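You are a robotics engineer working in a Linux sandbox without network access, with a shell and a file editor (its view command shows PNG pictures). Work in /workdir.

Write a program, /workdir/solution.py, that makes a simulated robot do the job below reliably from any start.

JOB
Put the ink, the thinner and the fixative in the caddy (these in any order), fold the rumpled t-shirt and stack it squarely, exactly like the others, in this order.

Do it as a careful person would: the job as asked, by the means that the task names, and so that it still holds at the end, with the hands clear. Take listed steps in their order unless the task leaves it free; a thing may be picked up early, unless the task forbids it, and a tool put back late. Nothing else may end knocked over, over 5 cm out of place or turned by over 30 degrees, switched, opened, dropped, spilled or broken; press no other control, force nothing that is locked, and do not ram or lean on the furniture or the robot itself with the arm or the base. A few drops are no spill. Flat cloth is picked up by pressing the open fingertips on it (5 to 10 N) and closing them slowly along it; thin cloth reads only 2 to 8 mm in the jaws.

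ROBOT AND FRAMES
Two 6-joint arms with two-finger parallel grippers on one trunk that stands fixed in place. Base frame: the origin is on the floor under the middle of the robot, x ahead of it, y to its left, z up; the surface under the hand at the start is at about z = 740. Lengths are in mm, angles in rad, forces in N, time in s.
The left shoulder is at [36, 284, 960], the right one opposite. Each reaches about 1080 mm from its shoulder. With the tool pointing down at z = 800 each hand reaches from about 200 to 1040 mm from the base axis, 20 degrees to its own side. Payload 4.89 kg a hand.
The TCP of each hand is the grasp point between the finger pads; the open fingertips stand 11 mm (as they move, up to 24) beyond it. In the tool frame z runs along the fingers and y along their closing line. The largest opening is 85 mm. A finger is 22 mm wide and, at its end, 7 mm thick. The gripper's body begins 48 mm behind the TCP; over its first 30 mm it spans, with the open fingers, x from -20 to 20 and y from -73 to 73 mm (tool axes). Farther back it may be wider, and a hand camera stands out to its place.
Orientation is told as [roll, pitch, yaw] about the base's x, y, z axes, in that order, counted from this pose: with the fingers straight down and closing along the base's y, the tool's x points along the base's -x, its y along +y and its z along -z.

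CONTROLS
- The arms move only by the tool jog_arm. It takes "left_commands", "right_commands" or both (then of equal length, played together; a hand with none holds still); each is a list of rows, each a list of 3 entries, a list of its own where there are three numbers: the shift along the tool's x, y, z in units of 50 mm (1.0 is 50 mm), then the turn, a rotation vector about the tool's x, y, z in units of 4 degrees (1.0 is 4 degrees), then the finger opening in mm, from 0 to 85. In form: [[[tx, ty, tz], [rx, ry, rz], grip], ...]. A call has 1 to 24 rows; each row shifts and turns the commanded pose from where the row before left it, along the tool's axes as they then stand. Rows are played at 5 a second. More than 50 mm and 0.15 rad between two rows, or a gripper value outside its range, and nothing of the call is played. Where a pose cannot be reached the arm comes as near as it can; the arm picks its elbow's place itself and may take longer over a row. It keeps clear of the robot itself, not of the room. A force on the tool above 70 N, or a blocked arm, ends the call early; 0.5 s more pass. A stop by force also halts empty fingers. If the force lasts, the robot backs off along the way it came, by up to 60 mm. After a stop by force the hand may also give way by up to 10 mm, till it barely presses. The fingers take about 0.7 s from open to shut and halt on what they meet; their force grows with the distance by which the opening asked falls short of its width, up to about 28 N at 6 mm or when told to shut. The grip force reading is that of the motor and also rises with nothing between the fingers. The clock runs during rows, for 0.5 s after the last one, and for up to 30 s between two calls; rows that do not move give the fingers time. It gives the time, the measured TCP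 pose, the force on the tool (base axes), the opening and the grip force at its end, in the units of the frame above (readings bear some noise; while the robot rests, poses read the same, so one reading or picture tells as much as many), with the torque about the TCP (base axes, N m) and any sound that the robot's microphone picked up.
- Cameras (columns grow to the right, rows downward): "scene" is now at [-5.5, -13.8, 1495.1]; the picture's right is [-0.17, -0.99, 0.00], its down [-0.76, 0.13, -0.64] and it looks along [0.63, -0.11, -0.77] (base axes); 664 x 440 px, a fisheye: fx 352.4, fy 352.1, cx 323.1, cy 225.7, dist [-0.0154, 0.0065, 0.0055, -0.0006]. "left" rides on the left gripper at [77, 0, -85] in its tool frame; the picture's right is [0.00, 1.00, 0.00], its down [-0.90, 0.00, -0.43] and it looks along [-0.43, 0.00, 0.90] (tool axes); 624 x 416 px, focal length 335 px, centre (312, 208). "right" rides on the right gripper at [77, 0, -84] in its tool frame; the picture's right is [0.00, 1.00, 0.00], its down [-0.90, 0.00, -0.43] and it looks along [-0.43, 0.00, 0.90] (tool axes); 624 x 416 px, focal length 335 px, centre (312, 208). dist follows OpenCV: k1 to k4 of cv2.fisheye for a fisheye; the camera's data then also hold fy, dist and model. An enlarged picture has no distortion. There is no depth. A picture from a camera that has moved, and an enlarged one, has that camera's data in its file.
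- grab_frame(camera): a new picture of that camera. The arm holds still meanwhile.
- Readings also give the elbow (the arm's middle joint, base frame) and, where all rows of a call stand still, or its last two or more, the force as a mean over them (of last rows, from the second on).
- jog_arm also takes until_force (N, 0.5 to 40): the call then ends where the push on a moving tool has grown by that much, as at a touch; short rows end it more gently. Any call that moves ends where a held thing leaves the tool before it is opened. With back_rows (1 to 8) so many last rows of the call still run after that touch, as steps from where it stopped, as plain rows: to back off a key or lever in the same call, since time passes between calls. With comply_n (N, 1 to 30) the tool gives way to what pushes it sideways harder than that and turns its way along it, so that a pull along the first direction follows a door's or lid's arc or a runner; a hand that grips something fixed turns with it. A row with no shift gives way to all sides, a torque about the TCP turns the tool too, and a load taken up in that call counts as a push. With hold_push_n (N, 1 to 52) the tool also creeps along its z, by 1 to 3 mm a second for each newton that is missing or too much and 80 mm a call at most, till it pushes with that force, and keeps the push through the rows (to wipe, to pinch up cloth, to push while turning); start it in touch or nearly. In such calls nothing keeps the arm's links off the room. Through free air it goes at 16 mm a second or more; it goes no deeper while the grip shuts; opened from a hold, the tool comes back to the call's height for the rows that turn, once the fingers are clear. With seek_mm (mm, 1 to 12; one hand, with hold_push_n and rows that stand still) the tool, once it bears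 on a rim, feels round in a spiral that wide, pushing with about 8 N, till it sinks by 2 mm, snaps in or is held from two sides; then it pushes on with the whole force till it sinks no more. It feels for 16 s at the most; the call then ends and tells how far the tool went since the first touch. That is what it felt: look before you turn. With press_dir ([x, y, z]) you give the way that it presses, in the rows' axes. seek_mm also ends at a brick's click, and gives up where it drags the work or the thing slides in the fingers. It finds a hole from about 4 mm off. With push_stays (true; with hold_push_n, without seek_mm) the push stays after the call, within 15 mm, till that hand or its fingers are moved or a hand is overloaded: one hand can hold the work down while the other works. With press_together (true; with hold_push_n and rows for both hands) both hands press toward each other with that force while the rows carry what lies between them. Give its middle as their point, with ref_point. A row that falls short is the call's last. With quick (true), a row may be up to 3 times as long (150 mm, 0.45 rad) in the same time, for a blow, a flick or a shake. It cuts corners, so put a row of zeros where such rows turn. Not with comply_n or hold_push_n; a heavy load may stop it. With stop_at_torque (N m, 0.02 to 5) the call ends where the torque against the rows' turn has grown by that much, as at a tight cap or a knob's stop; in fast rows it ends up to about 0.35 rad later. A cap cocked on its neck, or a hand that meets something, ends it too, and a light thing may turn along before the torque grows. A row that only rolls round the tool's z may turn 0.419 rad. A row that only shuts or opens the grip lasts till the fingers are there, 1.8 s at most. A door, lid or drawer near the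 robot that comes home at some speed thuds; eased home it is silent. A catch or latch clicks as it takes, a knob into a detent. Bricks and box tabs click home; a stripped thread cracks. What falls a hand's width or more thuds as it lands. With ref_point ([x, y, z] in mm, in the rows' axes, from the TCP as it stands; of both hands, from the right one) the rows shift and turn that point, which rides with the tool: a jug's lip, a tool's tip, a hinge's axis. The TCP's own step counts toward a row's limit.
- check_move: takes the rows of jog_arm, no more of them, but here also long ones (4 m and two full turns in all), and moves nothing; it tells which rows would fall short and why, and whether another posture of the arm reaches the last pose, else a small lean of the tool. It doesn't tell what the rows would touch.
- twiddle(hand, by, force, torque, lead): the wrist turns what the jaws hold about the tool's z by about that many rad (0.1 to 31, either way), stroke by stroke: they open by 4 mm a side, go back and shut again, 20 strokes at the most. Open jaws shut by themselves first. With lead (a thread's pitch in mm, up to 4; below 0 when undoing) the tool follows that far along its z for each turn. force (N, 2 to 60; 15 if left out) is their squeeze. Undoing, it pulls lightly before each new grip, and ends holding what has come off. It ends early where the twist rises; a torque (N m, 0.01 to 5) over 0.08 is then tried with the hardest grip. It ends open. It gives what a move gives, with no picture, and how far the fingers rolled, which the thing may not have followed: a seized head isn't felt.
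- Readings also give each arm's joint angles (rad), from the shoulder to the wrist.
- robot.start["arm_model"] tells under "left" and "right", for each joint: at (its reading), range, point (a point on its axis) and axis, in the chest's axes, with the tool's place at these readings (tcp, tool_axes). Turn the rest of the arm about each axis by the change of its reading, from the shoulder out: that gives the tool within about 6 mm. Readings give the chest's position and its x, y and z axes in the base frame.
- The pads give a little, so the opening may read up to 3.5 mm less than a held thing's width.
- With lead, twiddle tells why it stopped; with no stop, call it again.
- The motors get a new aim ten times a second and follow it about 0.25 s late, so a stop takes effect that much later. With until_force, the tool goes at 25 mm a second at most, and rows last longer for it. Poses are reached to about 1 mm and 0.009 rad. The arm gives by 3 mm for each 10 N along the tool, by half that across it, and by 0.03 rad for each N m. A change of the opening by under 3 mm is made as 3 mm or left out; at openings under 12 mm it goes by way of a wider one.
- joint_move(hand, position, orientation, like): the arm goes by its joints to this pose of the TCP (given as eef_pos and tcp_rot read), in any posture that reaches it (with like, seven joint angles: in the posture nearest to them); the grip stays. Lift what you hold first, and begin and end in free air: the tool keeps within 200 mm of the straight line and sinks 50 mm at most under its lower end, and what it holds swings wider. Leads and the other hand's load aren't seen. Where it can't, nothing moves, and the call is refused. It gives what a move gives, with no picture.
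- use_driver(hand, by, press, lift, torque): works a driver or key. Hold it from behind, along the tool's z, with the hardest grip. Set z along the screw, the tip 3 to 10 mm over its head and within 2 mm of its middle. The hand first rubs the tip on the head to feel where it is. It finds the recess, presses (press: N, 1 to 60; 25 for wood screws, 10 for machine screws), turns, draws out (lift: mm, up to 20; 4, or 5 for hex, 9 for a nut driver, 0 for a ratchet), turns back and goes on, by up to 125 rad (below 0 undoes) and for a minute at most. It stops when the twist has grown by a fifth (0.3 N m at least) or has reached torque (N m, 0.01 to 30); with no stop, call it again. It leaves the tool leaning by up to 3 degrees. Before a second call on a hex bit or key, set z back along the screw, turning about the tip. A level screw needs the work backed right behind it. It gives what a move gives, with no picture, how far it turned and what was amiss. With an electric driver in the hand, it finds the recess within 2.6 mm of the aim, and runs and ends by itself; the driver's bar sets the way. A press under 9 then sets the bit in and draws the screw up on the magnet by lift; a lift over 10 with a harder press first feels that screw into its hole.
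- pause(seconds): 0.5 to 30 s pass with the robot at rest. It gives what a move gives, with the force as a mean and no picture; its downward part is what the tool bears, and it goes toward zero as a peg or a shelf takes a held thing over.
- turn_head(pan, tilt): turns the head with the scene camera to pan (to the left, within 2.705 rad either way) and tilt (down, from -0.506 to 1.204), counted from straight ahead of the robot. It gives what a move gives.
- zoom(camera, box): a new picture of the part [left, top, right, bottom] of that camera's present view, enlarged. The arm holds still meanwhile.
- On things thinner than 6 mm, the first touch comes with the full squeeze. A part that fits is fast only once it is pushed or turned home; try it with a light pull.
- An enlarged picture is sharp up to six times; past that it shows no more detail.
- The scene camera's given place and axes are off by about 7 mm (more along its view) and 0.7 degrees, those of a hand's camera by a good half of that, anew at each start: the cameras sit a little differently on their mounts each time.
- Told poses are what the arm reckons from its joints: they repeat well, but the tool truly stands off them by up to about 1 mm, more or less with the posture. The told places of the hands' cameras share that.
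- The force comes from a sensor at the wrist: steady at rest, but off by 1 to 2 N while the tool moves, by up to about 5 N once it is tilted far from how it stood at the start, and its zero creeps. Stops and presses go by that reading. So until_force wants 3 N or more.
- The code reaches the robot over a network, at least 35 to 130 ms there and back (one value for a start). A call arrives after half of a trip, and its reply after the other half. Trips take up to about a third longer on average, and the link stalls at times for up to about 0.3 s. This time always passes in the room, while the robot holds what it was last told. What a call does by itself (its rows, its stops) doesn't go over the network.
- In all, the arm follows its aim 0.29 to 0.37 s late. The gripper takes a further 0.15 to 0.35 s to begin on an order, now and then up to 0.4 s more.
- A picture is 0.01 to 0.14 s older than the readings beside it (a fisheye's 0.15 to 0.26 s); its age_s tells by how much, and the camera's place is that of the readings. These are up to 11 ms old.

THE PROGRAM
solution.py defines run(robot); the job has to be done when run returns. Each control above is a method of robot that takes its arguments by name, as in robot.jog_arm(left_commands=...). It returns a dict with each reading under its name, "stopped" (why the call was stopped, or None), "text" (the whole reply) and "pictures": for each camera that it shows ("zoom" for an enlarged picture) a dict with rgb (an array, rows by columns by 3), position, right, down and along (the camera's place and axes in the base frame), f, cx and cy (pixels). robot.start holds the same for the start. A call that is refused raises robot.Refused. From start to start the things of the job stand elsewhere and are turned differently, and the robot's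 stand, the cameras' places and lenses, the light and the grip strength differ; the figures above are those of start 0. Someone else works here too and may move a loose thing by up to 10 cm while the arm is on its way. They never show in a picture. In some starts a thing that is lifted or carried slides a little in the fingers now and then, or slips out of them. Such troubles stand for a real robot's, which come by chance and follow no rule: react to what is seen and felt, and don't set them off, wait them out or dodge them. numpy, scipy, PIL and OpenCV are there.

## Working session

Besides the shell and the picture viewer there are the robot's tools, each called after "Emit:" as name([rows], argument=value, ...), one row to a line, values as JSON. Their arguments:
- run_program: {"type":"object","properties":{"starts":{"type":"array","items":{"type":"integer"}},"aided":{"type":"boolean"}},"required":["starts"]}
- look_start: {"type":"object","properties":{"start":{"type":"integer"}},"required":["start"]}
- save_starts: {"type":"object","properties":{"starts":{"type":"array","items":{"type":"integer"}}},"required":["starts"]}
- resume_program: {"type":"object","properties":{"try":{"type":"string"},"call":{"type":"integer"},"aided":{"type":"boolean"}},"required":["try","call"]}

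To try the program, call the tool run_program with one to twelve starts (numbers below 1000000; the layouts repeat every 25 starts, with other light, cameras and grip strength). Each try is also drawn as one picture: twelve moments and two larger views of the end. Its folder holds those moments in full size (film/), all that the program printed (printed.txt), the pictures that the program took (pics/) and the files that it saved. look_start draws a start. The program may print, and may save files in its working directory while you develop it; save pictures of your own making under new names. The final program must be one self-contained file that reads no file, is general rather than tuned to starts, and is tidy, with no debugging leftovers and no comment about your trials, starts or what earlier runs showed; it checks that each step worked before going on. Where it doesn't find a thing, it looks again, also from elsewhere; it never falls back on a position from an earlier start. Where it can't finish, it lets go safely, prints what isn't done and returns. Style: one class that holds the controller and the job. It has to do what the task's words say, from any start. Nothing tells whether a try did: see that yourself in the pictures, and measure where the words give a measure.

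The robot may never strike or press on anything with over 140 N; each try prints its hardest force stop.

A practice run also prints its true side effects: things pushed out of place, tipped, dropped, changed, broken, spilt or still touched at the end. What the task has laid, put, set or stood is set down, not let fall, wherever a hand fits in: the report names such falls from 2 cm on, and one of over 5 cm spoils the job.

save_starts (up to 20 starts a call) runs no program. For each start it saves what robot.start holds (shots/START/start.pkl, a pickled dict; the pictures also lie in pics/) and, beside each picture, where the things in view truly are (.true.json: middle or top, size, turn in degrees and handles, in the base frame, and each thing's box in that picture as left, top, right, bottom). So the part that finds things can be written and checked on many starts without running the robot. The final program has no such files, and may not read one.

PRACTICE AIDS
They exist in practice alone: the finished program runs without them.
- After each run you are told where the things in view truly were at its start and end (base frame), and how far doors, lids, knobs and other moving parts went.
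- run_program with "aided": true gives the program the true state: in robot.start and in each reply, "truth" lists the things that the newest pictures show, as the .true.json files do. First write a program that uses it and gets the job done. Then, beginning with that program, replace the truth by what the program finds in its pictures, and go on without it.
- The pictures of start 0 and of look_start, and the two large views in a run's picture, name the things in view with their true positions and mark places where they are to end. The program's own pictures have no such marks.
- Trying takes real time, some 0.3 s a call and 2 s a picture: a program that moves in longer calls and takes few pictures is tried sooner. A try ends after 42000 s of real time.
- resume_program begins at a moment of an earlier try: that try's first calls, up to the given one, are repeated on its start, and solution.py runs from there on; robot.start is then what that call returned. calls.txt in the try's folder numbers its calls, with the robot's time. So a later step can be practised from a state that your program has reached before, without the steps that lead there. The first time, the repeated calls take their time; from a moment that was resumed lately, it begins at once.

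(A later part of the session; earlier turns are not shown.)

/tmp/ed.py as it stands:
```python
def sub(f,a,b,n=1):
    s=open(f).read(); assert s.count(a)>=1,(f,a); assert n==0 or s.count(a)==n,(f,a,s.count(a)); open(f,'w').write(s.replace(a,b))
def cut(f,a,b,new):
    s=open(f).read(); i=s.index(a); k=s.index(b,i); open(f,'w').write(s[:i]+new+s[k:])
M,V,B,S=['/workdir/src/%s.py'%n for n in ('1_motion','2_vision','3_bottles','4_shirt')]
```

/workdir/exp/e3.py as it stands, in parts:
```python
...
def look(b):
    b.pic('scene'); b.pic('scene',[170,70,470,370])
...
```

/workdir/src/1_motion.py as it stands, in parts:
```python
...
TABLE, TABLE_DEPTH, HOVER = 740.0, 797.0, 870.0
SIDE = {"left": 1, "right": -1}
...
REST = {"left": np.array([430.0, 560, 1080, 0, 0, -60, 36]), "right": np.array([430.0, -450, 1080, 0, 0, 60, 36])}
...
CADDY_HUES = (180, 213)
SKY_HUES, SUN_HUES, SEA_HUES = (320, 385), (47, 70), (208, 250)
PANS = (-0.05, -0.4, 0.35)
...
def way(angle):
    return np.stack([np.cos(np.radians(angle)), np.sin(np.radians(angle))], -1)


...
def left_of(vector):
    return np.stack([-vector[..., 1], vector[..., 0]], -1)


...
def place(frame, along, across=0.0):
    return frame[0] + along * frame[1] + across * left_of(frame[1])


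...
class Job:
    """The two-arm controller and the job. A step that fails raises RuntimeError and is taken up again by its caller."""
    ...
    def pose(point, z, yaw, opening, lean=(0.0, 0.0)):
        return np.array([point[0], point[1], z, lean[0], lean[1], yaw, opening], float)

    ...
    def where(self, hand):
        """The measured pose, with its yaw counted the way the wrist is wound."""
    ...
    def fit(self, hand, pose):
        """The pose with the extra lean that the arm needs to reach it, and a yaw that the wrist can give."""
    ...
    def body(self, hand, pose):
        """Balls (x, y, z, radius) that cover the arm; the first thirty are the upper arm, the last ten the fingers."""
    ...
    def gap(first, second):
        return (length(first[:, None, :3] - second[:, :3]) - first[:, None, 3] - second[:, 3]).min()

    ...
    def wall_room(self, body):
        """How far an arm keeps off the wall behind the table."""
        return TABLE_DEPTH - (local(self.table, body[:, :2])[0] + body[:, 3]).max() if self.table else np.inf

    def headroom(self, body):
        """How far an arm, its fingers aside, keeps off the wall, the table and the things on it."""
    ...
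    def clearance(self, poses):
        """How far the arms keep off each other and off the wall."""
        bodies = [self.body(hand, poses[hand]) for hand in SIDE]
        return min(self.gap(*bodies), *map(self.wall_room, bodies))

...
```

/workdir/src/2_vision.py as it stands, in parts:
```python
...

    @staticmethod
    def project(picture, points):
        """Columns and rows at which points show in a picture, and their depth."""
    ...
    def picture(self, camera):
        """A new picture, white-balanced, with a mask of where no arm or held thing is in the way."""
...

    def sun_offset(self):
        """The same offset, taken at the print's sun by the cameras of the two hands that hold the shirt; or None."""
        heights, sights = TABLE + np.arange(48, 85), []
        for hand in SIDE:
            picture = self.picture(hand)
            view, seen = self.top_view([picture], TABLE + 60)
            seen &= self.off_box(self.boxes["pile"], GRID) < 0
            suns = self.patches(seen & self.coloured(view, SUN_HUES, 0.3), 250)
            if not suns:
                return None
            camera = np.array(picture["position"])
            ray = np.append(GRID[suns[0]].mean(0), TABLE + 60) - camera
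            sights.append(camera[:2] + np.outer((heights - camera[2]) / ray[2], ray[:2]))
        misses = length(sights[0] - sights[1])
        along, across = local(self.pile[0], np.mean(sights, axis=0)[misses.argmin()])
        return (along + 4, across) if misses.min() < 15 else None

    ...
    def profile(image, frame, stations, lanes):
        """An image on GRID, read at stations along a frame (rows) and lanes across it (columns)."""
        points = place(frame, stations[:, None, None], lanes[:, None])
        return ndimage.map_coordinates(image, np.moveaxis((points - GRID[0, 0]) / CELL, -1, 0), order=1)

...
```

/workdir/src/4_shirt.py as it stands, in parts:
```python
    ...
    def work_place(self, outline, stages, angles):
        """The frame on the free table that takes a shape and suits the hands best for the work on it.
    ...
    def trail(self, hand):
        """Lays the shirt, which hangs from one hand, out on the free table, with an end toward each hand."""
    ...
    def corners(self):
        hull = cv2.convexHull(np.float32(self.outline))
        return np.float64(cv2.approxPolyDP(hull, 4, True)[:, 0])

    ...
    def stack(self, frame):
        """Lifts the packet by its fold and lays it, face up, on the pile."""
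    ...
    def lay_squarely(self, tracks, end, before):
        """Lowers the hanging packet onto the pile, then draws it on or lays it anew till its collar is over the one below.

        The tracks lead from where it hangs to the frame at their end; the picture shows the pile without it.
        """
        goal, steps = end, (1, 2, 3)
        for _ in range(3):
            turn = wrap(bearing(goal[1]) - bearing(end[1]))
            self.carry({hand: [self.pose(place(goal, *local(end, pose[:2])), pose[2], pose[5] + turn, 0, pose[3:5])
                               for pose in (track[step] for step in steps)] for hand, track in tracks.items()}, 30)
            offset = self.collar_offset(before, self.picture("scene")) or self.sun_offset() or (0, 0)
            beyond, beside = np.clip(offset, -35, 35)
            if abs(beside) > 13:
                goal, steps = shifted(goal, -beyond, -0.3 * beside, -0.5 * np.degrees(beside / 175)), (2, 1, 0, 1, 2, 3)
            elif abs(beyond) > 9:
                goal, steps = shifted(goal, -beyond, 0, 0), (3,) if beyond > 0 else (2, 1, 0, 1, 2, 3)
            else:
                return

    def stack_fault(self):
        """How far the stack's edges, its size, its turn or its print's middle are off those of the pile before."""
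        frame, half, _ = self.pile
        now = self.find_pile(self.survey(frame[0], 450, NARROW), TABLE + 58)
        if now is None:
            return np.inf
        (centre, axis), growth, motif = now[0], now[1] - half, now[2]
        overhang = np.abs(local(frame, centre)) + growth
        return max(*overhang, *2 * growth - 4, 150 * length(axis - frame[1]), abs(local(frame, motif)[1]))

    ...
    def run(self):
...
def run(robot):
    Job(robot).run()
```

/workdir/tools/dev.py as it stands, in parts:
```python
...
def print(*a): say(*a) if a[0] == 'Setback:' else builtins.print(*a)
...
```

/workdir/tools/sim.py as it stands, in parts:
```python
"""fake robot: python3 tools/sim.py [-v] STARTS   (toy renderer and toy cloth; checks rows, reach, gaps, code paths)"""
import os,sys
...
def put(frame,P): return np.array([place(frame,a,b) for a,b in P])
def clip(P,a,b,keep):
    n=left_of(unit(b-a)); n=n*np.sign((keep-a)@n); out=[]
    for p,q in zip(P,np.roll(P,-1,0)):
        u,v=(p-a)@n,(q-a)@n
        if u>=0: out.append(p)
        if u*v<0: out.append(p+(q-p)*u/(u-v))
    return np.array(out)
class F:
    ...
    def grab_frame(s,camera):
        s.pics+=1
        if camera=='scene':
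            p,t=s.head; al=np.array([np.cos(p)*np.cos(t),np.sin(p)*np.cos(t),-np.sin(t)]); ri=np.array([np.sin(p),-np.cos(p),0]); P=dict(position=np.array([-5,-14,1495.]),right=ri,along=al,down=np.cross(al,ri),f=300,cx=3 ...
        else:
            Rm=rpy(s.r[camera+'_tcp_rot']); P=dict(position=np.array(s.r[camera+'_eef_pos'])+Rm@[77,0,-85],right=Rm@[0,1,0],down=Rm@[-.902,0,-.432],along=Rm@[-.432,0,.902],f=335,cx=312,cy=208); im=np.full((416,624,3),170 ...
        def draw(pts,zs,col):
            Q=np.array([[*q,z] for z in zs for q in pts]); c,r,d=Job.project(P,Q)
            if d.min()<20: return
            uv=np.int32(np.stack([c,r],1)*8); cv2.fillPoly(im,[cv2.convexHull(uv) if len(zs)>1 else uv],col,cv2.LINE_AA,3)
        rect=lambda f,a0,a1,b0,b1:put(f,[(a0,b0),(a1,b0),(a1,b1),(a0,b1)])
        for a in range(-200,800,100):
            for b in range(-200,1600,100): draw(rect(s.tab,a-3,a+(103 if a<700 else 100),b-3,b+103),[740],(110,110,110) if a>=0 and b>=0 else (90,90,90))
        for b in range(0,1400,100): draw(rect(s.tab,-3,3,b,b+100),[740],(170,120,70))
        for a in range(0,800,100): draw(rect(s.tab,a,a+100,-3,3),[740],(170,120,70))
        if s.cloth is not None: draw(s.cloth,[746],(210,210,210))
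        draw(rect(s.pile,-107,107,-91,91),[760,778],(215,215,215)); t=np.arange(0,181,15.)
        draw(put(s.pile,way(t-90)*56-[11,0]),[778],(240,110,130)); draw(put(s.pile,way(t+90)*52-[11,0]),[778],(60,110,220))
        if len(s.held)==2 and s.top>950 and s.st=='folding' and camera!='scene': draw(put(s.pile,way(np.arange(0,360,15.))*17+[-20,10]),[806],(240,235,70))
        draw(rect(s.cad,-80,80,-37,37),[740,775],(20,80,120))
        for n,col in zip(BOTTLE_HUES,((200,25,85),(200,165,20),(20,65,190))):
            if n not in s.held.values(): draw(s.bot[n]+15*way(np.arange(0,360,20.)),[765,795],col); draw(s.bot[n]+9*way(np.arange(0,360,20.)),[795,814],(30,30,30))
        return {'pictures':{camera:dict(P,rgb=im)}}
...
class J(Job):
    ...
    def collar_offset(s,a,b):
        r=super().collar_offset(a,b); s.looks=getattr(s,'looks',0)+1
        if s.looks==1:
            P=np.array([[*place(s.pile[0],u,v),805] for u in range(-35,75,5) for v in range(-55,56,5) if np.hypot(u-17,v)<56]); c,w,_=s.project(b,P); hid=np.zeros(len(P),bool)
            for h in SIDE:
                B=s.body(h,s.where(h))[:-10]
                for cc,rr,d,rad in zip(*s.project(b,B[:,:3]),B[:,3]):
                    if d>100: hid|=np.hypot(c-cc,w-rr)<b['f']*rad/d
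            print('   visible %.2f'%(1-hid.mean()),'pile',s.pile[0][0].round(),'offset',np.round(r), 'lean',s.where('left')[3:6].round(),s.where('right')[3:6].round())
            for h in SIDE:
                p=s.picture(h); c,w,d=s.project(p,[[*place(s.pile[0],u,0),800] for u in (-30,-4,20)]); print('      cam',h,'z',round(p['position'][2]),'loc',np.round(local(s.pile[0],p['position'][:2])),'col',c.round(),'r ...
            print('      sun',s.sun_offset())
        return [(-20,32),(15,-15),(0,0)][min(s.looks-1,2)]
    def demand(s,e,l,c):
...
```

View /workdir/view/shut.png

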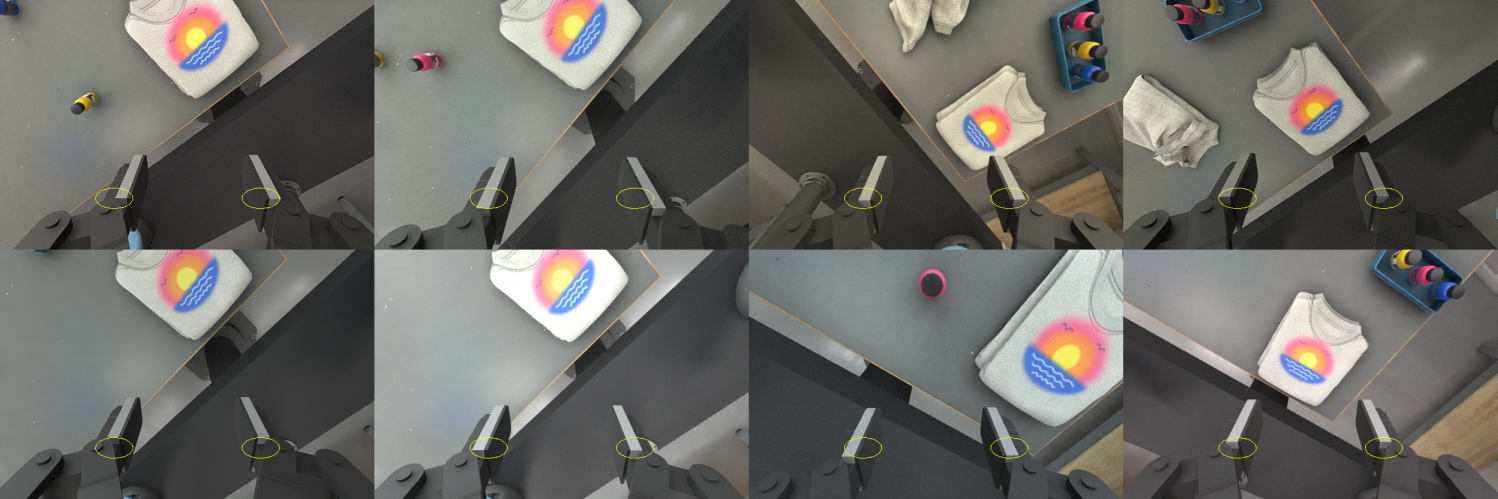

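```bash
cd /workdir; python3 - <<'E'
exec(open('/tmp/ed.py').read())
cut(V,'    def sun_offset','    @staticmethod\n    def profile(','')
sub(S,' or self.sun_offset() or (0, 0)',' or (0, 0)')
sub(M,'SKY_HUES, SUN_HUES, SEA_HUES = (320, 385), (47, 70), (208, 250)','SKY_HUES, SEA_HUES = (320, 385), (208, 250)')
s=open('tools/sim.py').read()
a=s.index("            for h in SIDE:\n                p=s.picture(h)"); b=s.index("        return [(-20,32)")
s=s[:a]+"""            if 'PEEP' in os.environ:
                ax=s.pile[0][1]
                for back in (0,12,24,32):
                    row=[]
                    for out in (0,10,20,30):
                        Q={h:s.fit(h,s.where(h)+s.pose((0,0),0,0,0,back*ax-SIDE[h]*out*left_of(ax))) for h in SIDE}; hid=np.zeros(len(P),bool)
                        for h in SIDE:
                            B=s.body(h,Q[h])[:-10]
                            for cc,rr,d,rad in zip(*s.project(b,B[:,:3]),B[:,3]):
                                if d>100: hid|=np.hypot(c-cc,w-rr)<b['f']*rad/d
                        row.append('%.2f(%d,%d)'%(1-hid.mean(),s.clearance(Q),min(s.headroom(s.body(h,Q[h])) for h in SIDE)))
                    print('      back',back,*row)
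"""+s[b:]
s=s.replace("""        if len(s.held)==2 and s.top>950 and s.st=='folding' and camera!='scene': draw(put(s.pile,way(np.arange(0,360,15.))*17+[-20,10]),[806],(240,235,70))\n""","")
open('tools/sim.py','w').write(s)
E
export OMP_NUM_THREADS=1 PEEP=1; (python3 tools/sim.py 2 7 > /tmp/a.txt 2>&1 & python3 tools/sim.py 21 23 > /tmp/b.txt 2>&1; wait); cat /tmp/a.txt /tmp/b.txt | sed 's/array//g;s/np.float64//g' | cut -c1-130
```

```text
   visible 0.09 pile [516.  28.] offset [-27. -11.] lean [ -12.  -13. -132.] [12. 13. 48.]
      back 0 0.09(85,83) 0.53(119,78) 0.82(122,72) 0.99(124,59)
      back 12 0.00(84,74) 0.63(119,69) 0.94(121,63) 1.00(124,57)
      back 24 0.77(82,64) 1.00(118,59) 1.00(121,53) 1.00(124,47)
      back 32 0.97(81,58) 1.00(118,53) 1.00(121,47) 1.00(123,41)
2 done ones 4 calls 156 pics 49 clock 328.6 held 86 gap 77 lean 35 cpu 16 lay1 (([998., 112.]), 0) lay2 (([1023.,  106.]), -20) bo
   visible 0.23 pile [ 492. -387.] offset [-31.  16.] lean [  1. -18. -87.] [-1. 18. 93.]
      back 0 0.23(79,83) 0.47(112,77) 0.76(115,71) 0.96(118,59)
      back 12 0.01(70,74) 0.43(99,68) 0.80(110,62) 0.98(116,55)
      back 24 0.04(33,64) 0.72(58,59) 0.96(82,52) 1.00(95,46)
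      back 32 0.73(3,57) 0.98(39,52) 1.00(68,46) 1.00(81,40)
7 done ones 2 calls 144 pics 46 clock 296.0 held 84 gap 70 lean 22 cpu 14 lay1 (([789., -41.]), -30) lay2 (([837.,  10.]), -30) bo
   visible 0.42 pile [487. -82.] offset [-28.  -8.] lean [ -12.  -13. -133.] [12. 13. 47.]
      back 0 0.42(80,83) 0.73(114,78) 0.94(117,72) 1.00(120,59)
      back 12 0.35(80,74) 0.83(114,68) 0.98(117,62) 1.00(120,56)
      back 24 0.79(78,64) 1.00(114,58) 1.00(117,53) 0.43(119,46)
      back 32 0.99(76,57) 1.00(114,52) 1.00(116,46) 0.02(119,40)
21 done ones 4 calls 155 pics 49 clock 322.6 held 86 gap 72 lean 33 cpu 15 lay1 (([970.,   0.]), 0) lay2 (([1019.,   29.]), -15) b
   visible 0.67 pile [ 419. -150.] offset [-28.  -5.] lean [ -12.  -13. -134.] [13. 13. 46.]
      back 0 0.67(79,83) 0.75(111,77) 0.75(113,71) 0.76(114,59)
      back 12 0.76(78,73) 0.86(111,68) 0.83(113,62) 0.81(114,55)
      back 24 0.99(76,63) 1.00(112,58) 1.00(113,52) 0.99(114,46)
      back 32 1.00(74,56) 1.00(112,51) 1.00(114,45) 1.00(115,39)
23 done ones 2 calls 147 pics 46 clock 308.8 held 81 gap 36 lean 28 cpu 14 lay1 (([942.,  -0.]), 0) lay2 (([971.,   9.]), -10) bot
```

```bash
cd /workdir; python3 - <<'E'
exec(open('/tmp/ed.py').read())
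sub(S,'''            offset = self.collar_offset(before, self.picture("scene")) or (0, 0)
            beyond, beside = np.clip(offset, -35, 35)
''','''            beyond, beside = np.clip(self.landing(before), -35, 35)
''')
sub(S,'''    def stack_fault''','''    def landing(self, before):
        """The held packet's offset on the pile; if the hands hide its print, they lean apart for a second look."""
        offset = self.collar_offset(before, self.picture("scene"))
        if offset is None:
            now = {hand: self.where(hand) for hand in SIDE}
            lean = self.pose((0, 0), 0, 0, 0, 22 * left_of(self.pile[0][1]))
            self.carry({hand: [now[hand] - side * lean] for hand, side in SIDE.items()})
            offset = self.collar_offset(before, self.picture("scene"))
            self.carry({hand: [now[hand]] for hand in SIDE})
        return offset or (0, 0)

    def stack_fault''')
E
sed -n 64,78p runs/019_start234/calls.txt | tr '\n' ';'; cat > /tmp/slip.py <<'E'
import sys,copy; A=sys.argv[1:]; sys.argv=['x']; exec(open('/workdir/tools/sim.py').read().split('for i in [int(a)')[0])
class K(J):
    n=0
    def best_tracks(s,*a): return Job.best_tracks(s,*a)
    def collar_offset(s,a,b): return (0,0)
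    def probe(s,tag):
        for h in SIDE:
            f=s.robot; keep=(copy.deepcopy(f.r),dict(f.held),f.st,f.cloth.copy(),f.top,f.worst,dict(f.p0),dict(s.opening),s.state,getattr(f,'ones',0))
            o=[x for x in SIDE if x!=h][0]; f.held.pop(o,None); f.r[o+'_gripper_width']=0.; s.state=dict(f.r,stopped=None); f.worst=999; rel=f.release; f.release=lambda r:None
            try: s.trail(h); res='' if f.worst>15 else 'gap%d'%f.worst
            except RuntimeError as e:
                import traceback; res=str(e)[:12]+'@'+'/'.join(x.name for x in traceback.extract_tb(e.__traceback__)[2:4])+str(s.where(h)[:3].round())
            if res: print('  ',tag,h,res,flush=True)
            f.r,f.held,f.st,f.cloth,f.top,f.worst,f.p0,s.opening,s.state,f.ones=keep; f.release=rel
    def carry(s,*a,**k):
        super().carry(*a,**k)
        import inspect; who=inspect.stack(0)[1].function
        if who in('spread','stack') and len(s.robot.held)==2: s.probe(who+':'+s.robot.st)
    def pull_taut(s,stage):
        r=Job.pull_taut(s,stage); s.probe('taut:'+s.robot.st); return r
for i in map(int,A):
    print(i,flush=True); K(F(i)).run()
E
export OMP_NUM_THREADS=1; (python3 /tmp/slip.py $(seq 0 12) > /tmp/fa.txt 2>&1 & python3 /tmp/slip.py $(seq 13 24) > /tmp/fb.txt 2>&1; wait); cat /tmp/fa.txt /tmp/fb.txt | tr '\n' ';' | cut -c1-5000
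```

```text
64 108.7 s grab_frame;65 114.3 s jog_arm;66 115.9 s jog_arm;67 121.7 s jog_arm;68 122.6 s jog_arm;69 126.0 s jog_arm;70 132.8 s jog_arm;71 134.8 s jog_arm;72 137.2 s jog_arm;73 138.7 s jog_arm;74 139.7 s jog_arm;75 143.6 s jog_arm;76 144.7 s turn_head;77 144.8 s grab_frame;78 148.1 s jog_arm;0;1;   spread:heap right an arm would@carry_on/carry[ 790.  -18. 1230.];   taut:heap right an arm would@carry_on/carry[ 844. -112. 1230.];   spread:sleeves right an arm would@carry_on/carry[ 321.  188. 1280.];   taut:sleeves right an arm would@carry_on/carry[ 317.  178. 1280.];   stack:folding right an arm would@carry_on/carry[ 523. -180. 1032.];2;3;4;   spread:heap right an arm would@carry_on/carry[ 813.  -25. 1230.];   taut:heap right an arm would@carry_on/carry[ 867. -119. 1231.];   spread:sleeves right an arm would@carry_on/carry[ 300.  196. 1280.];   taut:sleeves right an arm would@carry_on/carry[ 297.  187. 1280.];   stack:folding right an arm would@carry_on/carry[ 520. -209. 1031.];5;6;7;8;9;   spread:heap right an arm would@carry_on/carry[ 787.    6. 1230.];   taut:heap right an arm would@carry_on/carry[ 840.  -88. 1230.];   spread:sleeves right an arm would@carry_on/carry[ 362.  152. 1280.];   taut:sleeves right an arm would@carry_on/carry[ 357.  137. 1280.];10;11;12;13;   spread:heap right an arm would@carry_on/carry[ 854.  101. 1230.];   taut:heap right an arm would@carry_on/carry[ 912.    2. 1230.];   spread:sleeves right an arm would@carry_on/carry[ 402.  244. 1280.];   taut:sleeves right an arm would@carry_on/carry[ 400.  233. 1280.];   stack:folding right an arm would@carry_on/carry[ 564.  -92. 1031.];14;15;16;17;18;   spread:heap right an arm would@carry_on/carry[ 768.   64. 1230.];   taut:heap right an arm would@carry_on/carry[ 823.  -31. 1230.];   spread:sleeves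 right an arm would@carry_on/carry[ 405.  249. 1280.];   taut:sleeves right an arm would@carry_on/carry[ 403.  239. 1280.];   stack:folding right an arm would@carry_on/carry[ 506.  -48. 1031.];19;20;21;22;   spread:heap right an arm would@carry_on/carry[ 747.   16. 1230.];   taut:heap right an arm would@carry_on/carry[ 773.  -89. 1230.];   spread:sleeves right an arm would@carry_on/carry[ 312.  129. 1280.];   taut:sleeves right an arm would@carry_on/carry[ 308.  119. 1280.];   stack:folding right an arm would@carry_on/carry[ 540. -129. 1032.];23;24;
```

```bash
cd /workdir; cat > /tmp/trail.py <<'E'
import sys; A=sys.argv[1:]; sys.argv=['x']; exec(open('/workdir/tools/sim.py').read().split('class J(Job)')[0])
for i in map(int,A):
    f=F(i); j=Job(f); j.boxes={'pile':(f.pile,np.array([112,98.]),785),'caddy':(f.cad,np.array([81,39.]),780),'bottles':(f.cad,np.array([74,22.]),820)}; j.table=f.tab
    for hand in SIDE:
        other='left' if hand=='right' else 'right'
        path = [(-400, 0, TABLE + 540), (-30, 0, TABLE + 40), (0, 0, TABLE + 7)]
        ends = [[dict(zip(SIDE, pair))] for pair in itertools.permutations([(0, 0, TABLE), (-420, 0, TABLE)])]
        stages = [((0,), [[{hand: point} for point in path]]), ((0,), ends)]
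        fr = j.work_place([(-470, 110), (-260, 150), (30, 70)], stages, [*range(-135, -44, 15), *range(45, 136, 15)])
        s=SIDE[other]; res=[]
        for rest in (REST[other],np.array([300,s*760,1080,0,0,-30*s,36.])):
            P=[j.pose(place(fr,a),z,REST[hand][5],0) for a,_,z in path]; P=list(np.linspace(P[0],P[1],4))
            res.append([round(j.gap(j.body(hand,j.fit(hand,p)),j.body(other,j.fit(other,rest)))) for p in P])
        if min(res[0])<40 or min(j.wall_room(j.body(hand,j.fit(hand,p))) for p in P)<20: print(i,hand,place(fr,-400).round(),fr[0].round(),res,[round(j.wall_room(j.body(hand,j.fit(hand,p)))) for p in P],flush=True)
E
export OMP_NUM_THREADS=1; (python3 /tmp/trail.py $(seq 0 12) > /tmp/fa.txt 2>&1 & python3 /tmp/trail.py $(seq 13 24) > /tmp/fb.txt 2>&1; wait); cat /tmp/fa.txt /tmp/fb.txt
```

```text
0 right [444.  76.] [340. 462.] [[239, 140, 100, 29], [181, 87, 41, -19]] [521, 526, 537, 553]
1 right [498. 116.] [298. 462.] [[212, 154, 97, 1], [200, 86, 35, -47]] [450, 467, 505, 548]
4 right [498.  88.] [298. 434.] [[216, 160, 94, -6], [216, 101, 42, -37]] [444, 472, 508, 550]
6 right [540. 130.] [340. 476.] [[211, 176, 97, 32], [227, 110, 62, -20]] [411, 425, 464, 511]
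9 right [416.  62.] [312. 448.] [[220, 122, 71, 2], [171, 82, 30, -37]] [516, 520, 531, 547]
12 right [430.  48.] [326. 434.] [[239, 138, 85, 11], [190, 98, 42, -22]] [525, 528, 538, 553]
13 right [637. 235.] [354. 518.] [[195, 153, 76, 24], [211, 114, 87, -28]] [401, 463, 505, 575]
14 right [458.  48.] [354. 434.] [[252, 160, 112, 36], [210, 112, 59, -1]] [532, 535, 544, 559]
18 right [609. 235.] [326. 518.] [[194, 146, 72, 9], [200, 96, 67, -48]] [354, 407, 451, 523]
```

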